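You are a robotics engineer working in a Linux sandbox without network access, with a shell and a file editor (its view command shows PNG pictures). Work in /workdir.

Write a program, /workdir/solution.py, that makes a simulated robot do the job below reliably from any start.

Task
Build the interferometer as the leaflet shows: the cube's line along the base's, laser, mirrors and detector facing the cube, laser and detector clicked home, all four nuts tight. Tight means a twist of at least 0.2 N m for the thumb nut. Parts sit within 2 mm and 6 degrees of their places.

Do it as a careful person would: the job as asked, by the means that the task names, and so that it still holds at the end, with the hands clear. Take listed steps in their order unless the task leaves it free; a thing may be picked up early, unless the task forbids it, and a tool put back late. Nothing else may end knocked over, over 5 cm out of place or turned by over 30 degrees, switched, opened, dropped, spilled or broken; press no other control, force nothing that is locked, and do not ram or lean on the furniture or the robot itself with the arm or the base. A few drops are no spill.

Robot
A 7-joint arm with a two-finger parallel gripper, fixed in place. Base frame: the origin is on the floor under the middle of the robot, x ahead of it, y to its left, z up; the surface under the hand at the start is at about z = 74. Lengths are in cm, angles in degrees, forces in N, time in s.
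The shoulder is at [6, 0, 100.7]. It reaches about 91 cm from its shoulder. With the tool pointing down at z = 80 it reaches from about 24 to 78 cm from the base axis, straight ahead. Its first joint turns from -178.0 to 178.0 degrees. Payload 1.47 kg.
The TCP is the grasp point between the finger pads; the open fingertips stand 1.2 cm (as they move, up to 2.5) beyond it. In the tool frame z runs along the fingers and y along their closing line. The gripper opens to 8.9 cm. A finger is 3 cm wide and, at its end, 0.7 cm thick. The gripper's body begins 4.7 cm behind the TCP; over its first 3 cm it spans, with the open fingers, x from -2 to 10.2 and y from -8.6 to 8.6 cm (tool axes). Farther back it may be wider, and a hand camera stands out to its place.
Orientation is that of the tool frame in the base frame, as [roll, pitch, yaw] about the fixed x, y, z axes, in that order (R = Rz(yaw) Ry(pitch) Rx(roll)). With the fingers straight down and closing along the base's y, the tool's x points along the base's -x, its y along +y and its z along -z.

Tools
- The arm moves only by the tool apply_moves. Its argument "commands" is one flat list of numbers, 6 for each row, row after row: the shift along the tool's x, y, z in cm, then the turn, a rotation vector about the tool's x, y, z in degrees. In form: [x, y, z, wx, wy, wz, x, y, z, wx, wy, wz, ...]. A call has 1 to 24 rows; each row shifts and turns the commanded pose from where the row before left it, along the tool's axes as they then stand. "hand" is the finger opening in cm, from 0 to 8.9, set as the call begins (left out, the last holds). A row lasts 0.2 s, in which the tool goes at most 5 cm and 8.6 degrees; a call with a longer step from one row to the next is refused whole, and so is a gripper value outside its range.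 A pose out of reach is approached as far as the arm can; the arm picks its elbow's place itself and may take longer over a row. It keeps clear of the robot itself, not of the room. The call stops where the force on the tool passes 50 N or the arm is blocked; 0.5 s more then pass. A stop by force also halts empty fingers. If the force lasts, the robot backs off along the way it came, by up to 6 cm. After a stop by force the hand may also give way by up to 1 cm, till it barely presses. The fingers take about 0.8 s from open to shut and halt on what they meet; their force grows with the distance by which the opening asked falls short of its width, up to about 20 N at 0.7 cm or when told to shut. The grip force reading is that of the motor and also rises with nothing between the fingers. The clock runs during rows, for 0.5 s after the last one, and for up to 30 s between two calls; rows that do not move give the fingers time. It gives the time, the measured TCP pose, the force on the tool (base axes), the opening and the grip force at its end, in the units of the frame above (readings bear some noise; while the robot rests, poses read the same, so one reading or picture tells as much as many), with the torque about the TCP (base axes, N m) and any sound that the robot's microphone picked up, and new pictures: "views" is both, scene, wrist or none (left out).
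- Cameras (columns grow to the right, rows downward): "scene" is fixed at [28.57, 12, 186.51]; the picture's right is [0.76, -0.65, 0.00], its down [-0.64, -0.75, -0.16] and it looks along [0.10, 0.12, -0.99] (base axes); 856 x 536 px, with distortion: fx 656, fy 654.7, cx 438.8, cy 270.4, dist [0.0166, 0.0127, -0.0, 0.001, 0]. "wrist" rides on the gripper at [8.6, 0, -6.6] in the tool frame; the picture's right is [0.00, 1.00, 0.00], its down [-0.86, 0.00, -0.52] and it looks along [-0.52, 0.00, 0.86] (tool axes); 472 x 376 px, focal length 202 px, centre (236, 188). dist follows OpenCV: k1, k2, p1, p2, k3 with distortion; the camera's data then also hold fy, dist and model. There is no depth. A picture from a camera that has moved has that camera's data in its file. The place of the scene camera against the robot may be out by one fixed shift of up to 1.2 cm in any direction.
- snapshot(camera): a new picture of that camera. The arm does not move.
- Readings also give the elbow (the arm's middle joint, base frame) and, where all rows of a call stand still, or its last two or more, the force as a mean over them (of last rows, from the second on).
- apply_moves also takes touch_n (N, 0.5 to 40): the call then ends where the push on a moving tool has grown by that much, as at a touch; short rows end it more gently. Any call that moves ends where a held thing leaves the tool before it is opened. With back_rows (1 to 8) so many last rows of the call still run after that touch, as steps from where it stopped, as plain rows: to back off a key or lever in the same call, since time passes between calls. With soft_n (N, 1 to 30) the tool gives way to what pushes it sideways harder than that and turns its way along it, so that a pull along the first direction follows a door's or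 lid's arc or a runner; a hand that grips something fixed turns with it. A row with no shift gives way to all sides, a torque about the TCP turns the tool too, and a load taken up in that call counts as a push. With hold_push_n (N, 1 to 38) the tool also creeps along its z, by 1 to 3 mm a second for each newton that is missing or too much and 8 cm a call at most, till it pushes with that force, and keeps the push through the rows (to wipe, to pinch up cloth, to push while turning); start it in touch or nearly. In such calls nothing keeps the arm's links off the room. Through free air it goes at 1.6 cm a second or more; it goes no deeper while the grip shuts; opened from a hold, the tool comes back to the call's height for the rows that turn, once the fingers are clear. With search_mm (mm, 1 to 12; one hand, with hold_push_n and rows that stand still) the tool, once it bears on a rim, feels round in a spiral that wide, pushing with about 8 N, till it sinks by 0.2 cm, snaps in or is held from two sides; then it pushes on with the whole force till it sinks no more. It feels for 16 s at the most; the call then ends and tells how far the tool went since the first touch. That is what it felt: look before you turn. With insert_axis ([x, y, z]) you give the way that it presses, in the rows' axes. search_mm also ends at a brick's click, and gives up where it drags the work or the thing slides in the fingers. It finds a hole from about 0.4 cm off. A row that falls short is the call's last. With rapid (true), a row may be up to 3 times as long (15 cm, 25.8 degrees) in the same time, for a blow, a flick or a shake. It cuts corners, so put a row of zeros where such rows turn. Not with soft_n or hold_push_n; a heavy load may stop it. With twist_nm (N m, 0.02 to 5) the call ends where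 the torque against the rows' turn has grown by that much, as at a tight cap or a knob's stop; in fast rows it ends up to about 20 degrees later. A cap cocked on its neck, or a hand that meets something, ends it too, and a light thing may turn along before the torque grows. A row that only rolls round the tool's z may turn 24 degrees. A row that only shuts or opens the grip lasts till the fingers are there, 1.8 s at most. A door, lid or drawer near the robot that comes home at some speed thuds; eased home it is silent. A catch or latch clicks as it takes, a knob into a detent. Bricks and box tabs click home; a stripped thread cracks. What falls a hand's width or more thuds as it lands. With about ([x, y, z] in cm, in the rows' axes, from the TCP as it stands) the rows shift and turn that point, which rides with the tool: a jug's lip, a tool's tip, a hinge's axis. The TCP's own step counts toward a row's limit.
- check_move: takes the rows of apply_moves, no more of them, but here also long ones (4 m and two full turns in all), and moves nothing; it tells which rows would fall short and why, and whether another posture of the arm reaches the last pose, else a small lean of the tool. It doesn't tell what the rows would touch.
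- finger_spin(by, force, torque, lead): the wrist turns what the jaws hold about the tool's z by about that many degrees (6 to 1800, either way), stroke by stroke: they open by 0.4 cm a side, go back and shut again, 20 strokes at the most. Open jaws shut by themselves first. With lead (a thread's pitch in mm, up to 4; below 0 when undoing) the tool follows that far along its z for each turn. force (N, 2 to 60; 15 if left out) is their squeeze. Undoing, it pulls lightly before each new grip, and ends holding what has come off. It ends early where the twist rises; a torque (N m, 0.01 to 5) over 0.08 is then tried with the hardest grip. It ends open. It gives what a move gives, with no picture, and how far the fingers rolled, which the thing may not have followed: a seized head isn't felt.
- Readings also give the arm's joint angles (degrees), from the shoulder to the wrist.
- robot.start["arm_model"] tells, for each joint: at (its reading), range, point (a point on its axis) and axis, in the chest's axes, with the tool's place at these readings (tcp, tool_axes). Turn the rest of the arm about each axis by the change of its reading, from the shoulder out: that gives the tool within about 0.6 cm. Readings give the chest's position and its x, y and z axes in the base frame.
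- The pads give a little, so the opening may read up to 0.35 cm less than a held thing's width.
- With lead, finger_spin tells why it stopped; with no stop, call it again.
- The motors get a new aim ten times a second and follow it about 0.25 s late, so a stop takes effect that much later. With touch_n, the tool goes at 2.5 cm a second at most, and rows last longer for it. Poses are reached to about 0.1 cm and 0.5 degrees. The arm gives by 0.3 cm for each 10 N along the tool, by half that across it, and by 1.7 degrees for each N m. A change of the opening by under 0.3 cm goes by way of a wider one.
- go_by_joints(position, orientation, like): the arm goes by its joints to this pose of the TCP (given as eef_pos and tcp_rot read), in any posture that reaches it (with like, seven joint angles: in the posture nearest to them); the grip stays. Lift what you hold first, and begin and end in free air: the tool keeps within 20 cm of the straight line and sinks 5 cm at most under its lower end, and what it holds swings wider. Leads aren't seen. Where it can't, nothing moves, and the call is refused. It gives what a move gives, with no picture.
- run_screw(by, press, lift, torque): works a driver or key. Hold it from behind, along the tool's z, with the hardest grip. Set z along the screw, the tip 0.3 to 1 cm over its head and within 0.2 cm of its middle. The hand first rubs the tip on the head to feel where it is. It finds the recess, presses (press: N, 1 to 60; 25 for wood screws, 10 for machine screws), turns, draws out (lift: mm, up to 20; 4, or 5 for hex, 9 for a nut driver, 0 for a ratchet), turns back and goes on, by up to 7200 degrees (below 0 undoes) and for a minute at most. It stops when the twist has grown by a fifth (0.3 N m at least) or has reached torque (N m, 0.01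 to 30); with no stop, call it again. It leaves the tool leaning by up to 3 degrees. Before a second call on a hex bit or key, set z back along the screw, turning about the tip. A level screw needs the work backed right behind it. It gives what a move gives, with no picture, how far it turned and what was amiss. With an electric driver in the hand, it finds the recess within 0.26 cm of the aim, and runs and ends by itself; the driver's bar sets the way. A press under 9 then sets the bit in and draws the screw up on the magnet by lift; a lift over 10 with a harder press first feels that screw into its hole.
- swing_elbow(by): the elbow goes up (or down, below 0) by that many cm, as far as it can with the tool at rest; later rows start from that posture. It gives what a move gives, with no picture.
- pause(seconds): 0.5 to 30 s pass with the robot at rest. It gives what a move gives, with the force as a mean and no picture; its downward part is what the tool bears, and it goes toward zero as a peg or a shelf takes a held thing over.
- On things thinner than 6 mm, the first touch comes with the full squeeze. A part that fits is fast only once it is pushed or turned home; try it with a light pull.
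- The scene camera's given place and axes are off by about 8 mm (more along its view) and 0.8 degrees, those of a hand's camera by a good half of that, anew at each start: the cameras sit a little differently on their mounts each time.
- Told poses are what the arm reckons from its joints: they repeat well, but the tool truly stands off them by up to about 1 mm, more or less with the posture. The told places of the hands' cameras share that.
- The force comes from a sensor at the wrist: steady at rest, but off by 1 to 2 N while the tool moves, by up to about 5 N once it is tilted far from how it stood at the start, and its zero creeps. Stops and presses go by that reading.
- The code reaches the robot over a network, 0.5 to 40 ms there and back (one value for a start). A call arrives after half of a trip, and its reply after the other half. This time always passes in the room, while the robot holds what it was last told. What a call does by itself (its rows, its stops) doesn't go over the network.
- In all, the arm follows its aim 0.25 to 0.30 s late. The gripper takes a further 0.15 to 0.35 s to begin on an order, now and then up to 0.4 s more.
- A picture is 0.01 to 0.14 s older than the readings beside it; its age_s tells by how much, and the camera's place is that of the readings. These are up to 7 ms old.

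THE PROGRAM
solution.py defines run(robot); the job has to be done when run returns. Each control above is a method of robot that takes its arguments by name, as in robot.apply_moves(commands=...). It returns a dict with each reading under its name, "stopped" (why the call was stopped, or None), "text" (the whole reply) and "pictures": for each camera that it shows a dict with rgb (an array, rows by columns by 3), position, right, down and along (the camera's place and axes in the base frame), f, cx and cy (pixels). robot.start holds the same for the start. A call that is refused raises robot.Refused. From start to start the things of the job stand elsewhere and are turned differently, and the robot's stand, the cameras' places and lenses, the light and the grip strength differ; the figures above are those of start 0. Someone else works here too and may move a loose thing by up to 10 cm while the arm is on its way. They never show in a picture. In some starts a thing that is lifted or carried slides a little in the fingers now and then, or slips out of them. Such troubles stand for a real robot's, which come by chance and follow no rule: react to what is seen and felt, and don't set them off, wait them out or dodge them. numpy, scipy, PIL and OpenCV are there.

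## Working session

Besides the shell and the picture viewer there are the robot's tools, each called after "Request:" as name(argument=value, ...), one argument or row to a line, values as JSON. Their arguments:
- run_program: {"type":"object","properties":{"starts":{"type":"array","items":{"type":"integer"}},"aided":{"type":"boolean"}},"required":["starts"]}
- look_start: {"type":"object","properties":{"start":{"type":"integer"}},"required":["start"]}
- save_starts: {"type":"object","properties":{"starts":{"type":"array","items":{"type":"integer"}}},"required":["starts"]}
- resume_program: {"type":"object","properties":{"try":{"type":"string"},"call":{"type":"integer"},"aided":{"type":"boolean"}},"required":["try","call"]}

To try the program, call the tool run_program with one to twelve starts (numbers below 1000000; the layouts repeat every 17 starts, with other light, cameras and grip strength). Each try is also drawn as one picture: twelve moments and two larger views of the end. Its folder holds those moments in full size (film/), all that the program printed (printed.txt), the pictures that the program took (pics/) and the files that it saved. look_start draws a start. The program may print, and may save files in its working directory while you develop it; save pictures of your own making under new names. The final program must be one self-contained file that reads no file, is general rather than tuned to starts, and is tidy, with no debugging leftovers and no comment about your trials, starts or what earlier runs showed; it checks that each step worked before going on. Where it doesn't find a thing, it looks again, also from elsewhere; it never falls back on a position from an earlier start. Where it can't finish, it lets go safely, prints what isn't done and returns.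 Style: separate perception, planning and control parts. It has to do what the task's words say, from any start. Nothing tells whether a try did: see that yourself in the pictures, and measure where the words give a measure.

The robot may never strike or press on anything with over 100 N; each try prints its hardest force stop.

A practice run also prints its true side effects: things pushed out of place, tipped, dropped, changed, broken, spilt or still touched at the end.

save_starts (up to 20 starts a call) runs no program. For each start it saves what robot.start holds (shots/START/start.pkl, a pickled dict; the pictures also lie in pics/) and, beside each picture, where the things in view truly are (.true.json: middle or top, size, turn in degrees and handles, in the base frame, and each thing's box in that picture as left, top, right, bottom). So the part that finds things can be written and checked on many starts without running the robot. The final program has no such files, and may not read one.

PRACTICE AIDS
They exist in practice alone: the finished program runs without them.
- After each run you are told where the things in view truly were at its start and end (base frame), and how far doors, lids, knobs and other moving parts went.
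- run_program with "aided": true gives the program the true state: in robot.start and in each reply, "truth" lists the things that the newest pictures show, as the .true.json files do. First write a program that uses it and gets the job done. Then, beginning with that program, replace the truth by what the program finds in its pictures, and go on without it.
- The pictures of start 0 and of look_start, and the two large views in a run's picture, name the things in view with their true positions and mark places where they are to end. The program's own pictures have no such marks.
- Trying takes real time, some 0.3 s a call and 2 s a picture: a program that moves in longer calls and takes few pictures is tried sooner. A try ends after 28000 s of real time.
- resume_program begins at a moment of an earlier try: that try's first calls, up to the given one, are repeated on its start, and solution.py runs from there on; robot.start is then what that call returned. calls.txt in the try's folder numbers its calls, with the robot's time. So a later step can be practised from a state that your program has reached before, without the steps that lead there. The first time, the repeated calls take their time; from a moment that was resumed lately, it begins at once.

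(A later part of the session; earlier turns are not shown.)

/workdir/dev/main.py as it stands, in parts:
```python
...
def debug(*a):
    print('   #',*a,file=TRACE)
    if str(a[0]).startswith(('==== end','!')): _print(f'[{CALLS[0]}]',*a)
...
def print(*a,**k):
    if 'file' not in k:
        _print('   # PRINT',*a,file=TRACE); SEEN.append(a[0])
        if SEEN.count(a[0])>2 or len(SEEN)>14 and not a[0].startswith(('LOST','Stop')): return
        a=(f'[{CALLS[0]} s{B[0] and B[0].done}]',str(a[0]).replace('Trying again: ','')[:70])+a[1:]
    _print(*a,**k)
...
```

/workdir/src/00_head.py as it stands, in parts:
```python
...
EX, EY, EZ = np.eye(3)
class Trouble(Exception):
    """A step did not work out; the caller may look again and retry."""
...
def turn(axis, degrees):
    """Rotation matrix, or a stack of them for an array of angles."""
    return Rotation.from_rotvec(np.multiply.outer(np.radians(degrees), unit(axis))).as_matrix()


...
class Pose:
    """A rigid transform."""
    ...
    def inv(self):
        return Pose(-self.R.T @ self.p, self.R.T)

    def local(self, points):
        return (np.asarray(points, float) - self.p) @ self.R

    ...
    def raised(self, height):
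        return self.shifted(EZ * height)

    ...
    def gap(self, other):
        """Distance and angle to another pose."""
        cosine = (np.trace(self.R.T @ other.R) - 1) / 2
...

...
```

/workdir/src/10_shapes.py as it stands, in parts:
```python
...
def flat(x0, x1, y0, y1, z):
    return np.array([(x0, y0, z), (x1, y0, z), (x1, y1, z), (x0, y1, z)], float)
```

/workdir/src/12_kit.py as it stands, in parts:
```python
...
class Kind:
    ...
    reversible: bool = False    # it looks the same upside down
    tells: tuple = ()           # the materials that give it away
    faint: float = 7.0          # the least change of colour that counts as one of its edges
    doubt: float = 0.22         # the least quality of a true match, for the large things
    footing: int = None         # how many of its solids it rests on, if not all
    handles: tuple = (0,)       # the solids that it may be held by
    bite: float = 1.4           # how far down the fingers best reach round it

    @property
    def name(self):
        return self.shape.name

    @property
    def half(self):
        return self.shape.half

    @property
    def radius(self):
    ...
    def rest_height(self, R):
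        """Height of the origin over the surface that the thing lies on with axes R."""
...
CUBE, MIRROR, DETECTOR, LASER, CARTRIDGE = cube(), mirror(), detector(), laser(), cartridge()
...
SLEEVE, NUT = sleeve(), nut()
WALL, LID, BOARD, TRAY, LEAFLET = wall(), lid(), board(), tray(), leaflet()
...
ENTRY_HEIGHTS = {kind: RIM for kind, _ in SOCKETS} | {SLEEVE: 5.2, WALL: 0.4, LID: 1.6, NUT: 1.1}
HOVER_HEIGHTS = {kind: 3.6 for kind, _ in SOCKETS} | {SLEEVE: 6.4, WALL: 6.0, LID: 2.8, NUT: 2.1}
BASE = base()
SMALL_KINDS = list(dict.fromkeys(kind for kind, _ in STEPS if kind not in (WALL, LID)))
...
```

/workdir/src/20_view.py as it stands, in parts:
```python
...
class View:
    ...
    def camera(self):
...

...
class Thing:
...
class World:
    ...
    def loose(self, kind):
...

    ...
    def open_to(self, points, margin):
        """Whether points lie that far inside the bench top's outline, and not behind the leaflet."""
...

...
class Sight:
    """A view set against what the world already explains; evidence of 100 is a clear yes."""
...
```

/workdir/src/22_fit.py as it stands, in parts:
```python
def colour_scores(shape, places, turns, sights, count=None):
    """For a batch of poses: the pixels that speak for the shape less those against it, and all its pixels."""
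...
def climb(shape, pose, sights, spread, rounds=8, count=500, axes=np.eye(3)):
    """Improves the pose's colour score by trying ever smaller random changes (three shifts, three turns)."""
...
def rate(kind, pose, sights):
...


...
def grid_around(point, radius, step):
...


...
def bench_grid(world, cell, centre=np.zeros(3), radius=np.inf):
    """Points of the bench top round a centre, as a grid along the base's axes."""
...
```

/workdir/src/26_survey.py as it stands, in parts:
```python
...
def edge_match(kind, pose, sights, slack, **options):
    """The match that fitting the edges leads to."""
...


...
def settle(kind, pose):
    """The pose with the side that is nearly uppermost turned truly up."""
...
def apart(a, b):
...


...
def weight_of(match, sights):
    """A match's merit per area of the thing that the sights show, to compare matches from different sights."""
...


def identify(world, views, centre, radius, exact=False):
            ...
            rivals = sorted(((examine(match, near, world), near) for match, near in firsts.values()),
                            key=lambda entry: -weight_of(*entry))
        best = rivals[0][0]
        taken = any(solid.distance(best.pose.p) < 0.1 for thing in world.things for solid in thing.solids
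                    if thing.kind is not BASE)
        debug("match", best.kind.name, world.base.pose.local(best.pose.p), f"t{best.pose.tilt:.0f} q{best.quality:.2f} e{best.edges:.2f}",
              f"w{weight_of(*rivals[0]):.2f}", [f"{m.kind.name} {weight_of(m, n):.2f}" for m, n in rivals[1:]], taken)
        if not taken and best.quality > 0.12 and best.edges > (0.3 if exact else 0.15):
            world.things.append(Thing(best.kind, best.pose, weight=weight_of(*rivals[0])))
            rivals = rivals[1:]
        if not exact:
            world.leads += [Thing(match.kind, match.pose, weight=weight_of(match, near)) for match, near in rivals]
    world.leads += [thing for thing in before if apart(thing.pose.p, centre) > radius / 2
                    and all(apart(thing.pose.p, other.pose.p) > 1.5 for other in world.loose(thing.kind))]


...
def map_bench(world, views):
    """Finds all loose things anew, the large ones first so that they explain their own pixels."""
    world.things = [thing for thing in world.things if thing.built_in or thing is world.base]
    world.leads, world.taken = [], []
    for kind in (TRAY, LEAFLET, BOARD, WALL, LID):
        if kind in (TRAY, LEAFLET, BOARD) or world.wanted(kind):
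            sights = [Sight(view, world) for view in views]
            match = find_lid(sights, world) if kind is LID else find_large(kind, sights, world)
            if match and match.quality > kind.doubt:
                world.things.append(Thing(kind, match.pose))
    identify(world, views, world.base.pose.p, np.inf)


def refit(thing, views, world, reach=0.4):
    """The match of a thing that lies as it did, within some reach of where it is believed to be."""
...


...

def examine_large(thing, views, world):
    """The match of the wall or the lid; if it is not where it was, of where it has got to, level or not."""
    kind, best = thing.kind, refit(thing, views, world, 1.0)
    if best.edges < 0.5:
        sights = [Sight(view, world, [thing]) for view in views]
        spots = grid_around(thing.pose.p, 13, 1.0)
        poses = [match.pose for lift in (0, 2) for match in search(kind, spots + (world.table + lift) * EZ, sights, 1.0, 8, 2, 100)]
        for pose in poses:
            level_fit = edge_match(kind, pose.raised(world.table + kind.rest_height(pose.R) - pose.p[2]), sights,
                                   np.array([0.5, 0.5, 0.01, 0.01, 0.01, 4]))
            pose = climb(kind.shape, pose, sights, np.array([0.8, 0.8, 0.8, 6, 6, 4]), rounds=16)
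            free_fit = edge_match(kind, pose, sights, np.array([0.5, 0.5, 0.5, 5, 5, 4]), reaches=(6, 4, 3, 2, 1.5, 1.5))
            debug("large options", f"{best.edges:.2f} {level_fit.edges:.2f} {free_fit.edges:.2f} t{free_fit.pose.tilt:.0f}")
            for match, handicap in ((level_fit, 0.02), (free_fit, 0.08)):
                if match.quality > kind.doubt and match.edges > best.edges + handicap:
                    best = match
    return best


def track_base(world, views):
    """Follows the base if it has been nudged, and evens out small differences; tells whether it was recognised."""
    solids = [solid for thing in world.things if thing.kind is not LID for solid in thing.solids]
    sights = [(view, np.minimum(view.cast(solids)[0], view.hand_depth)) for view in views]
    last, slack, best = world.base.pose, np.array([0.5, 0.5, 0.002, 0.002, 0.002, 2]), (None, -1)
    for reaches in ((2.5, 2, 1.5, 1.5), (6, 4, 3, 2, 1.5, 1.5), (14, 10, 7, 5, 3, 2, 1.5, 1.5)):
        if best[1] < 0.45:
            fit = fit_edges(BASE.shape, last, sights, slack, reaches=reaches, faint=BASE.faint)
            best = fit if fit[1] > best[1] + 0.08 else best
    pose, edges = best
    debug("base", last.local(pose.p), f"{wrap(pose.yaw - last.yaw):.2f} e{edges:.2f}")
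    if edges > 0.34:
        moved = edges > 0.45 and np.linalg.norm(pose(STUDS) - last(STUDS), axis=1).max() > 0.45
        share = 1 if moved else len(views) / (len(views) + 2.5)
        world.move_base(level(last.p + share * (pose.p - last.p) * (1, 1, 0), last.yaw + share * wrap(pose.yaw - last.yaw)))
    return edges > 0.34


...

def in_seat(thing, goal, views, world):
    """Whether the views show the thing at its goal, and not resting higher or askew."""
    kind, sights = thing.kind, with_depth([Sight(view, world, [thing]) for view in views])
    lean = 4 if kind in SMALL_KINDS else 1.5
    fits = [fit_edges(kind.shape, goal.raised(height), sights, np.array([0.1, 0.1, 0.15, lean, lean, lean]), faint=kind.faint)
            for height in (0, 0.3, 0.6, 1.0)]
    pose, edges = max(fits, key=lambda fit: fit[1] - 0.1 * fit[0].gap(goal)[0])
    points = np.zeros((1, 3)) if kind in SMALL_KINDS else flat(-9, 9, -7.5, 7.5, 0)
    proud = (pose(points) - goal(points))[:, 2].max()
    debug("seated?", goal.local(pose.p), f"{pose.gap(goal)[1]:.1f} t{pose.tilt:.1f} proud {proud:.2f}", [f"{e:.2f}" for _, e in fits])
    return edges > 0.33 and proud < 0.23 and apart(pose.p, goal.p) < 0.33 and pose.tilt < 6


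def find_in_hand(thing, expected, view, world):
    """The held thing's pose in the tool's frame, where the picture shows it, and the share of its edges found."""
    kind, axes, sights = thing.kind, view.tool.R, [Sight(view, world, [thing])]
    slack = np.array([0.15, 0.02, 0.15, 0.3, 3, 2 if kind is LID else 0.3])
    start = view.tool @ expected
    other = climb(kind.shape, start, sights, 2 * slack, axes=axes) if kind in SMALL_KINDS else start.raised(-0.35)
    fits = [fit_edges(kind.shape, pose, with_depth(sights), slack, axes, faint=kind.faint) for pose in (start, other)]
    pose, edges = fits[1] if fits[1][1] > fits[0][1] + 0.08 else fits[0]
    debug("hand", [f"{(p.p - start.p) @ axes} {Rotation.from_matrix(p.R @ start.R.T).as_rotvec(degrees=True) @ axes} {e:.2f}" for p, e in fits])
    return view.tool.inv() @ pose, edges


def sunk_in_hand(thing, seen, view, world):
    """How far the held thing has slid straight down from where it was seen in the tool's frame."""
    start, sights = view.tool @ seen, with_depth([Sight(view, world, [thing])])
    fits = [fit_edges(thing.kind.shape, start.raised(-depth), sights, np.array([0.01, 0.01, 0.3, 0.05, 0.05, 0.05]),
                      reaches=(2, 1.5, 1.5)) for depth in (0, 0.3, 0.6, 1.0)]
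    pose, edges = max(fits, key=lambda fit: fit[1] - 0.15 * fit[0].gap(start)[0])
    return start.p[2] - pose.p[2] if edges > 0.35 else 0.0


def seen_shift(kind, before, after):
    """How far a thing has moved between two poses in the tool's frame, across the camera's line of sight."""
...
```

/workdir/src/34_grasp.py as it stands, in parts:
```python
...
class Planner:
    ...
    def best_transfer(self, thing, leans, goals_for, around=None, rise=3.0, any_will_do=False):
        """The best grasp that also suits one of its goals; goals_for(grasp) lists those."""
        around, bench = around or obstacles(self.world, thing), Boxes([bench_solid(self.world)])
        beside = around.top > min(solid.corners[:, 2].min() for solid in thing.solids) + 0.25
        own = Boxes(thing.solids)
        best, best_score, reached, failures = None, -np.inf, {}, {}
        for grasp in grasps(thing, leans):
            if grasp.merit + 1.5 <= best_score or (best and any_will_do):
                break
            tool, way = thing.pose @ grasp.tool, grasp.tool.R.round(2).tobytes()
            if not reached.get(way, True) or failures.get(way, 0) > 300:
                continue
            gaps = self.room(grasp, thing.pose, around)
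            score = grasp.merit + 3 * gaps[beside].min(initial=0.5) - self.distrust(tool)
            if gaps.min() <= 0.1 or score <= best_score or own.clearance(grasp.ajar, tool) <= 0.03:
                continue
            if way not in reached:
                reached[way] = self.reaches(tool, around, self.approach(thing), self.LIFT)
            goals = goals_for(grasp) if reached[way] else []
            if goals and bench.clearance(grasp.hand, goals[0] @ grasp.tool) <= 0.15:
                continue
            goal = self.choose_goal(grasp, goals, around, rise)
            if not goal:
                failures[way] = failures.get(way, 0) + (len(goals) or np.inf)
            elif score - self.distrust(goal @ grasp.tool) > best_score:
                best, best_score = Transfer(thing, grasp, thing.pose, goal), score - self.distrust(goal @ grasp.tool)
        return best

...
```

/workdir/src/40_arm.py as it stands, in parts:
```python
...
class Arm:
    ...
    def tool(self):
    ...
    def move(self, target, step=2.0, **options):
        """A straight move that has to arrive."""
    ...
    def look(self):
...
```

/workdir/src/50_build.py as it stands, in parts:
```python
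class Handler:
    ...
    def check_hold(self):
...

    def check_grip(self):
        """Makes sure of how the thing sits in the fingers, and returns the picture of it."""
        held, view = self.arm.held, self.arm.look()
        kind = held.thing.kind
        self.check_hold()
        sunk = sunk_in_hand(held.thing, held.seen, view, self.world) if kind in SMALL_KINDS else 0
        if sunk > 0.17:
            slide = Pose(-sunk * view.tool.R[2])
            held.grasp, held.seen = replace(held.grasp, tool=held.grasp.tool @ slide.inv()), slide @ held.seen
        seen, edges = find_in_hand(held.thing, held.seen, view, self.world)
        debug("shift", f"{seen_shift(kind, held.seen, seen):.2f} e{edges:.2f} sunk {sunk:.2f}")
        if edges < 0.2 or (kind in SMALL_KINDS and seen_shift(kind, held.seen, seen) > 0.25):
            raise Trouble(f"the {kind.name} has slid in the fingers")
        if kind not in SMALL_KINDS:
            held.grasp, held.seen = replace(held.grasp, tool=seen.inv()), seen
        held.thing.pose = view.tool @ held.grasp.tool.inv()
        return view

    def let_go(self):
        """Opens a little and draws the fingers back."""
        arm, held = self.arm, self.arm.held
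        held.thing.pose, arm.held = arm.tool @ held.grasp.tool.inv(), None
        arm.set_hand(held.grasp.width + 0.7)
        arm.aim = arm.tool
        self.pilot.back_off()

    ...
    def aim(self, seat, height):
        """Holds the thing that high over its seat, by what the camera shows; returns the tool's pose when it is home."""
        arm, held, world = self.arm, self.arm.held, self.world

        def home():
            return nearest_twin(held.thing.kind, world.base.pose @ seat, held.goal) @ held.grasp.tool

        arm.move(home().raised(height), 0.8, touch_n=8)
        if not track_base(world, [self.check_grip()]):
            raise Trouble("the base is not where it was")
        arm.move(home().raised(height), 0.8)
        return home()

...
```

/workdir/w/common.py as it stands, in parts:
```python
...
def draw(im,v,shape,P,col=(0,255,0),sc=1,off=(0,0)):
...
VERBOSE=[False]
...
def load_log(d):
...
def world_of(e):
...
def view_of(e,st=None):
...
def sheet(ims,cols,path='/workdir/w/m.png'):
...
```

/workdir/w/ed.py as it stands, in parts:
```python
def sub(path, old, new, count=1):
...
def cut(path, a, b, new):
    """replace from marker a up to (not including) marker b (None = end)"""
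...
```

View /workdir/w/m.png

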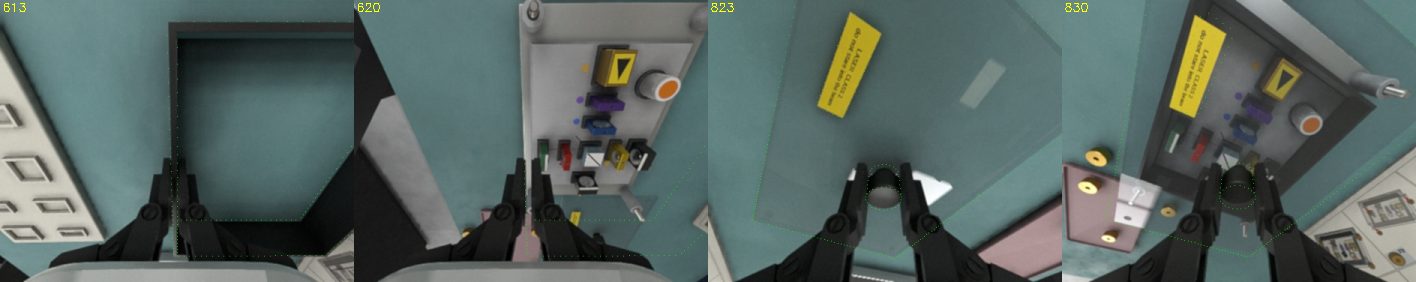

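```bash
cd /workdir; for x in "39 621 624" "39 632 634" "34 718 721" "57 771 774"; do set -- $x; awk -v a=$2 -v b=$3 '/^[0-9]+ /{n=$1} n>=a&&n<=b' runs/018_start$1/trace.txt | grep -v "^ *#" | sed 's/, /,/g; s/ F \[.*\] w / w /' | cut -c1-200; done; grep -h "# plan wall\|out of reach" runs/018_start39/trace.txt | grep "#" | cut -c1-100; awk '/==== step 7 /{f=1} /==== step 8 /{f=0} f' runs/018_start34/trace.txt | grep "# plan\|PRINT\|match cart" | cut -c1-120;  awk '/==== step 7 /{f=1} /==== step 8 /{f=0} f' runs/018_start57/trace.txt | grep "# plan\|PRINT\|match cart" | cut -c1-120
```

```text
621 1093 look<look<look_from {'views': 'wrist'} 1 [32.38,62.7,89.3] e [0.01,0.01,-0.02] [0.0,-0.1,0.1] w 8.76 J4 58 
622 1095 set_hand<travel<pick {'hand': 0.9} 1 [32.38,62.7,89.3] e [0.01,0.01,-0.02] [0.0,-0.1,0.1] w 0.92 J4 58 
623 1100 swing_to<swing_along<travel  0 [36.38,63.51,87.99] e [4.01,0.82,-1.33] [0.0,-0.0,-142.5] w 0.92 J4 43 
624 1102 glide<move<travel {'touch_n': 10} 5 [36.89,64.65,86.21] e [-1.42,-2.98,3.91] [-0.0,-0.0,-0.1] w 0.92 J4 21 out of reach,approached as far as the arm can: row 2 (row 2: the arm is stretched; s
632 1117 set_hand<travel<pick {'hand': 1.4} 1 [32.39,62.74,89.37] e [0.01,0.02,0.05] [0.0,-0.0,-0.0] w 1.4 J4 58 
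633 1119 swing_to<swing_along<travel  0 [37.25,64.34,86.04] e [4.87,1.62,-3.28] [-0.1,0.1,87.6] w 1.37 J4 32 
634 1120 glide<move<travel {'touch_n': 10} 4 [37.38,64.59,85.55] e [-1.26,-2.67,3.58] [-0.0,0.2,-0.0] w 1.37 J4 22 out of reach,approached as far as the arm can: row 1 (row 1: the arm is stretched; sh
718 1349 glide<move<travel  4 [36.95,62.15,94.94] e [-0.03,-0.04,0.01] [0.0,-0.0,0.0] w 8.79 J4 71 
719 1350 set_hand<travel<pick {'hand': 0.9} 1 [36.95,62.17,94.96] e [-0.03,-0.02,0.03] [0.0,-0.0,0.0] w 1.01 J4 71 
720 1352 swing_to<swing_along<travel  0 [39.1,60.56,94.97] e [2.12,-1.63,0.04] [11.9,-1.5,33.9] w 0.95 J4 40 
721 1353 glide<move<travel {'touch_n': 10} 12 [39.65,61.58,93.27] e [-4.44,-8.18,11.42] [0.0,0.1,0.0] w 0.95 J4 23 out of reach,approached as far as the arm can: row 2 (row 2: the arm is stretched; sh
771 1395 look<look<look_from {'views': 'wrist'} 1 [65.15,29.53,89.25] e [0.01,0.0,-0.0] [-0.1,-0.1,0.0] w 8.8 J4 68 
772 1398 set_hand<travel<pick {'hand': 1.4} 1 [65.15,29.52,89.25] e [0.01,-0.01,-0.0] [-0.1,-0.1,0.0] w 1.36 J4 68 
773 1403 swing_to<swing_along<travel  0 [71.31,29.05,83.96] e [6.17,-0.48,-5.29] [-0.2,-0.2,-148.4] w 1.36 J4 38 
774 1404 glide<move<travel {'touch_n': 10} 2 [71.9,29.3,82.91] e [-0.95,-0.42,1.04] [-0.0,-0.1,-0.1] w 1.36 J4 22 out of reach,approached as far as the arm can: row 2 (row 2: the arm is stretched; sho
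   # plan wall True lean 0 t0 w0.4/0.9 m1.24 [-0.   -7.7   2.46]
   # PRINT Trying again: a move ended early: the pose is out of reach.
   # plan wall True lean 0 t0 w0.4/1.4 m1.03 [-0.5  -7.7   2.11]
   # PRINT Trying again: a move ended early: the pose is out of reach.
   # plan wall True lean 0 t0 w0.4/1.4 m1.03 [0.5  7.7  2.11]
   # match cartridge [-33.04  -3.7   -0.73] t90 q1.02 e0.58 w7.50 ['sleeve 3.73'] False
   # plan wall False lean 0 t0 w0.4/1.4 m1.98 [ 9.4  -0.    2.11]
   # match cartridge [-33.04  -3.68  -0.74] t90 q1.02 e0.65 w7.90 ['sleeve 3.90'] False
   # plan cartridge False lean 0 t90 w2.2/3.2 m1.73 [ 1.95 -0.04 -0.  ]
   # match cartridge [-51.79 -12.17  -0.76] t92 q1.13 e0.65 w8.86 ['sleeve 3.90'] False
   # PRINT Trying again: no way to take hold of the cartridge.
   # match cartridge [-51.79 -12.15  -0.78] t92 q1.13 e0.65 w8.87 ['sleeve 3.94'] False
   # PRINT Trying again: no way to take hold of the cartridge.
   # match cartridge [-51.79 -12.17  -0.77] t93 q1.14 e0.66 w8.94 ['sleeve 3.86'] False
   # PRINT Trying again: no way to take hold of the cartridge.
   # match cartridge [-51.8  -12.16  -0.77] t93 q1.14 e0.64 w8.83 ['sleeve 4.04'] False
   # plan cartridge False lean 30 t93 w2.2/3.2 m-1.52 [2.13 0.01 1.55]
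   # match cartridge [-51.86 -12.22  -0.57] t4 q1.00 e0.61 w7.71 [] False
   # plan cartridge True lean 1 t4 w2.2/3.2 m1.20 [0.   0.13 1.97]
   # match cartridge [-31.1   -2.55  -0.74] t90 q1.08 e0.54 w7.61 ['sleeve 3.64'] False
   # plan cartridge False lean 0 t90 w2.2/3.2 m1.73 [ 1.95  0.02 -0.  ]
   # match cartridge [-51.82 -12.09  -0.74] t90 q1.13 e0.57 w8.08 [] False
   # PRINT Trying again: no way to take hold of the cartridge.
   # match cartridge [-51.83 -12.09  -0.73] t90 q1.12 e0.59 w8.21 ['sleeve 3.78'] False
   # PRINT Trying again: no way to take hold of the cartridge.
   # match cartridge [-51.83 -12.08  -0.72] t90 q1.13 e0.58 w8.13 ['sleeve 3.45'] False
   # plan cartridge False lean 30 t90 w2.2/3.2 m-1.30 [ 1.98 -0.13  1.65]
   # match cartridge [-51.79 -12.06  -0.56] t0 q0.97 e0.44 w6.42 [] False
   # plan cartridge True lean 0 t0 w2.2/3.2 m1.25 [-0.   -0.    2.05]
```

```bash
cd /workdir && cp -r src w/src_v2 && PYTHONPATH=w python3 - <<'E'
from ed import *
# planner cache
sub('src/34_grasp.py','''            tool, way = thing.pose @ grasp.tool, grasp.tool.R.round(2).tobytes()
''','''            tool, way = thing.pose @ grasp.tool, (*grasp.tool.R.round(2).ravel(), *(grasp.tool.p / 8).round())
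''')
# never below the bench
sub('src/26_survey.py','''            world.things.append(Thing(best.kind, best.pose, weight=weight_of(*rivals[0])))
''','''            pose = best.pose.raised(max(world.table + best.kind.rest_height(best.pose.R) - best.pose.p[2], 0))
            world.things.append(Thing(best.kind, pose, weight=weight_of(*rivals[0])))
''')
# seat check with colour
cut('src/26_survey.py','def in_seat(','def find_in_hand(','''def in_seat(thing, goal, views, world):
    """Whether the views show the thing at its goal, and not resting higher or askew."""
    kind, sights = thing.kind, [Sight(view, world, [thing]) for view in views]
    lean = 4 if kind in SMALL_KINDS else 1.5
    fits = [edge_match(kind, goal.raised(height), sights, np.array([0.1, 0.1, 0.15, lean, lean, lean]))
            for height in (0, 0.3, 0.6, 1.0)]
    match = max(fits, key=lambda fit: fit.edges - 0.1 * fit.pose.gap(goal)[0])
    points = np.zeros((1, 3)) if kind in SMALL_KINDS else flat(-9, 9, -7.5, 7.5, 0)
    proud = (match.pose(points) - goal(points))[:, 2].max()
    debug("seated?", kind.name, goal.local(match.pose.p), f"t{match.pose.tilt:.1f} proud {proud:.2f} q{match.quality:.2f}", [f"{fit.edges:.2f}" for fit in fits])
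    return (match.edges > 0.33 and match.edges + match.quality > 0.3 and proud < 0.23
            and apart(match.pose.p, goal.p) < 0.33 and match.pose.tilt < 6)


''')
sub('src/26_survey.py','''def sunk_in_hand(''','''def follow_in_hand(thing, seen, view, world):
    """The same for a thing that was seen in the fingers before, and may since have slid down or pivoted."""
    kind, axes, sights = thing.kind, view.tool.R, [Sight(view, world, [thing])]
    start, pivot = view.tool @ seen, view.tool(1.2 * EZ)
    slack, step = np.array([0.2, 0.02, 0.2, 0.3, 5, 2 if kind is LID else 0.3]), 10 if kind in SMALL_KINDS else 2.5
    fits = [edge_match(kind, Pose(pivot + R @ (start.p - pivot) - depth * EZ, R @ start.R), sights, slack,
                       axes=axes, reaches=(3, 2, 1.5, 1.5))
            for R in turn(axes[:, 1], step * np.arange(-3, 4)) for depth in (0, 0.35, 0.75, 1.15)]
    best = max(fits, key=lambda fit: fit.edges + 0.3 * fit.quality - np.dot((0.12, 0.045 / step), fit.pose.gap(start)))
    return view.tool.inv() @ best.pose, best.edges


def sunk_in_hand(''')
cut('src/50_build.py','    def check_grip(','    def let_go(','''    def check_grip(self):
        """Makes sure of how the thing sits in the fingers, and returns the picture of it."""
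        held, view = self.arm.held, self.arm.look()
        kind = held.thing.kind
        self.check_hold()
        seen, edges = follow_in_hand(held.thing, held.seen, view, self.world)
        distance, angle = seen.gap(held.seen)
        askew = kind in SMALL_KINDS and (distance > 0.65 or angle > 13 or seen_shift(kind, held.seen, seen) > 0.35)
        debug("shift", f"{seen_shift(kind, held.seen, seen):.2f} d{distance:.2f} a{angle:.1f} e{edges:.2f}")
        if kind not in SMALL_KINDS:
            held.grasp, held.seen = replace(held.grasp, tool=seen.inv()), seen
        elif askew:
            held.slip(seen @ held.seen.inv())
        elif (sunk := sunk_in_hand(held.thing, held.seen, view, self.world)) > 0.17:
            debug("sunk", sunk)
            held.slip(Pose(-sunk * view.tool.R[2]))
        if askew or edges < 0.2:
            raise Trouble(f"the {kind.name} has slid in the fingers")
        held.thing.pose = view.tool @ held.grasp.tool.inv()
        return view

''')
sub('src/26_survey.py','for depth in (0, 0.3, 0.6, 1.0)]\n    pose, edges = max(fits, key=lambda fit: fit[1] - 0.15','for depth in (0, 0.3, 0.6)]\n    pose, edges = max(fits, key=lambda fit: fit[1] - 0.15')
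sub('src/34_grasp.py','''    @property
    def in_place(self):''','''    def slip(self, change):
        """Notes that the thing has moved in the fingers; the change is in the tool's frame."""
        self.grasp, self.seen = replace(self.grasp, tool=self.grasp.tool @ change.inv()), change @ self.seen

    @property
    def in_place(self):''')
sub('src/50_build.py','''        arm.move(home().raised(height), 0.8)
        return home()''','''        arm.move(home().raised(height), 0.8, touch_n=8)
        return home()''')
sub('src/12_kit.py','WALL: 6.0, LID: 2.8, NUT: 2.1}','WALL: 6.0, LID: 3.4, NUT: 2.1}')
# fallen wall or lid
cut('src/26_survey.py','def examine_large(','def track_base(','''def fit_large(kind, pose, sights, world):
    """The match of the wall or the lid near a pose: flat on the bench unless the pictures speak against that."""
    pose = climb(kind.shape, pose, sights, np.array([0.7, 0.7, 0.7, 5, 5, 4]), rounds=16)
    free = edge_match(kind, pose, sights, np.array([0.5, 0.5, 0.5, 5, 5, 4]), reaches=(6, 4, 3, 2, 1.5, 1.5))
    lying = settle(kind, free.pose)
    lying = lying.raised(world.table + kind.rest_height(lying.R) - lying.p[2])
    lying = edge_match(kind, lying, sights, np.array([0.5, 0.5, 0.01, 0.01, 0.01, 4]))
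    return lying if lying.edges > free.edges - 0.07 and lying.quality > free.quality - 0.2 else free


def find_fallen(kind, spots, sights, world):
    """The best match of the wall or the lid over the spots, however it has come to lie on other things."""
    leans = [np.eye(3)] + [turn(axis, angle) for axis in turn(EZ, np.arange(0, 360, 45)) @ EX for angle in (9, 18, 28, 40)]
    rests = [(R, kind.rest_height(R)) for R in leans] + [(np.eye(3), kind.half[2] + top) for top in (2.5, 4.6, 6.6)]
    spins, scores, poses = turn(EZ, np.arange(0, kind.period, 8)), [], []
    for (lean, height), spin in itertools.product(rests, spins):
        places, R = spots + height * EZ, spin @ lean
        score, seen = colour_scores(kind.shape, places, np.tile(R, (len(places), 1, 1)), sights, 60)
        score = (score - 300) / (seen + 300) if kind is WALL else score
        scores.append(score.max())
        poses.append(Pose(places[score.argmax()], R))
    rough = [rate(kind, climb(kind.shape, poses[k], sights, np.array([0.8, 0.8, 0.8, 5, 5, 4]), 10, 200), sights)
             for k in np.argsort(scores)[-40:]]
    rough.sort(key=lambda match: -match.score)
    return max((fit_large(kind, match.pose, sights, world) for match in rough[:8]), key=lambda match: match.merit)


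def examine_large(thing, views, world):
    """The match of the wall or the lid from close by; if it is not where it was, of where it has got to."""
    kind, sights = thing.kind, [Sight(view, world, [thing]) for view in views]
    options = [refit(thing, views, world, 1.0)]
    if options[0].edges < 0.5 or thing.pose.tilt > 0.5:
        options.append(fit_large(kind, thing.pose, sights, world))
    if max(match.edges for match in options) < 0.45:
        options.append(find_fallen(kind, grid_around(thing.pose.p, 13, 1.3) + world.table * EZ, sights, world))
    debug("large options", [f"e{m.edges:.2f} q{m.quality:.2f} t{m.pose.tilt:.0f}" for m in options])
    return max(options, key=lambda match: match.edges + 0.3 * match.quality - 0.04 * (match.pose.tilt > 0.5))


''')
sub('src/26_survey.py','''            if match and match.quality > kind.doubt:
''','''            if kind in (WALL, LID) and not (match and match.quality > kind.doubt + 0.15 and match.edges > 0.25):
                spots = bench_grid(world, 1.8).reshape(-1, 3)
                fallen = find_fallen(kind, spots[world.open_to(spots, 2)], sights, world)
                match = fallen if not match or fallen.merit > 1.15 * match.merit else match
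            if match and match.quality > kind.doubt:
''')
E
cat > w/t1.py <<'E'
VERBOSE[0]=False
L=load_log('018_start44'); sv=[e for e in L if 'look_down' in e['tag'] and e['call']>620]
print(len(sv))
for es in (sv[:11],sv[11:26]):
    W=world_of(es[0]); views=[view_of(e) for e in es]; t=time.time(); map_bench(W,views)
    print([(x.kind.name,x.pose.p,round(x.pose.yaw),round(x.pose.tilt)) for x in W.things if x.kind in (WALL,LID,MIRROR)],round(time.time()-t))
w=W.loose(WALL)[0]; m=rate(WALL,w.pose,[Sight(v,W,[w]) for v in views]); print(m.quality)
ims=[]
for v in sorted(views,key=lambda v:apart(v.camera.p,w.pose.p))[:3]:
    im=np.clip(v.tone*1.3,0,255).astype(np.uint8); draw(im,v,WALL.shape,w.pose); ims.append(im)
sheet(ims,3)
E
w/mk.sh w/t1.py
```

```text
41
[('mirror', array([48.76, 31.13, 77.21]), 135, 0), ('mirror', array([49.46, 38.63, 77.21]), -135, 0), ('wall', array([38.15, 61.55, 75.81]), 40, 0), ('lid', array([71.54, 18.56, 74.26]), -45, 0)] 20
[('mirror', array([48.76, 31.13, 77.21]), 135, 0), ('mirror', array([49.46, 38.63, 77.21]), -135, 0), ('wall', array([35.16, 57.35, 78.39]), 126, 15), ('lid', array([71.51, 18.58, 74.29]), -45, 0)] 68
0.523093674971823
```

```bash
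cd /workdir && wc -l src/*.py dev/*.py && cat build.sh && ls w runs
```

```text
   116 src/00_head.py
   188 src/10_shapes.py
   227 src/12_kit.py
   237 src/20_view.py
   203 src/22_fit.py
    91 src/24_base.py
   300 src/26_survey.py
    87 src/30_kin.py
    57 src/32_clear.py
   334 src/34_grasp.py
   119 src/40_arm.py
   180 src/45_pilot.py
   258 src/50_build.py
    14 src/60_run.py
    39 dev/collect.py
    13 dev/e_push.py
    15 dev/e_sw.py
    20 dev/e_track.py
    21 dev/exp_nut.py
    58 dev/main.py
  2577 total
#!/bin/bash
# ./build.sh STOP [run_dir step] [experiment.py] : development build
cd /workdir; cat src/*.py dev/main.py > solution.py
echo "STOP=${1:-99}; RESUME=None; EXPERIMENT=None" >> solution.py
if [ -n "$2" ] && [ "$2" != - ]; then python3 -c "
import pickle,base64,sys
d=pickle.load(open('$2/log.pkl','rb'))['states'][$3]; print('resume at call',d['call'],file=sys.stderr); print('RESUME=',base64.b64encode(pickle.dumps(d)))" >> solution.py; fi
[ -n "$4" ] && cat $4 >> solution.py
python3 -m py_compile solution.py
runs:
002_start1
003_start0
004_start0
005_start0
005_start1
006_start0
006_start1
006_start10
006_start11
006_start2
006_start3
006_start4
006_start5
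006_start6
006_start7
006_start8
006_start9
007_start12
007_start13
007_start14
007_start15
007_start16
008_start1
009_start1
010_start1
011_start1
012_start1
013_start17
013_start20
013_start21
013_start22
013_start23
013_start24
014_start17
015_start37
015_start38
015_start40
015_start41
016_start38
017_start38
018_start34
018_start35
018_start36
018_start39
018_start42
018_start43
018_start44
018_start45
018_start46
018_start47
018_start48
018_start57

w:
an1.py
cal0.py
cal1.py
cal2.py
common.py
crops.py
dots.py
ed.py
edges.py
findbase.py
geo.py
handa.pkl
handb.pkl
kin0.py
leaf.py
lib0.py
logv.py
m.png
m2.png
mk.sh
mont.py
o1.txt
o2.txt
p1.py
sc0.png
sc1.png
sc10.png
sc11.png
sc12.png
sc13.png
sc14.png
sc15.png
sc16.png
sc2.png
sc3.png
sc4.png
sc5.png
sc6.png
sc7.png
sc8.png
sc9.png
seata.pkl
seatb.pkl
sheet.py
sheet0.png
sheet1.png
sheet2.png
sheet3.png
sheet4.png
src_v1
src_v2
t.py
t1.py
t_big.py
t_plan.py
t_small.py
t_survey.py
tr.sh
truth.py
```

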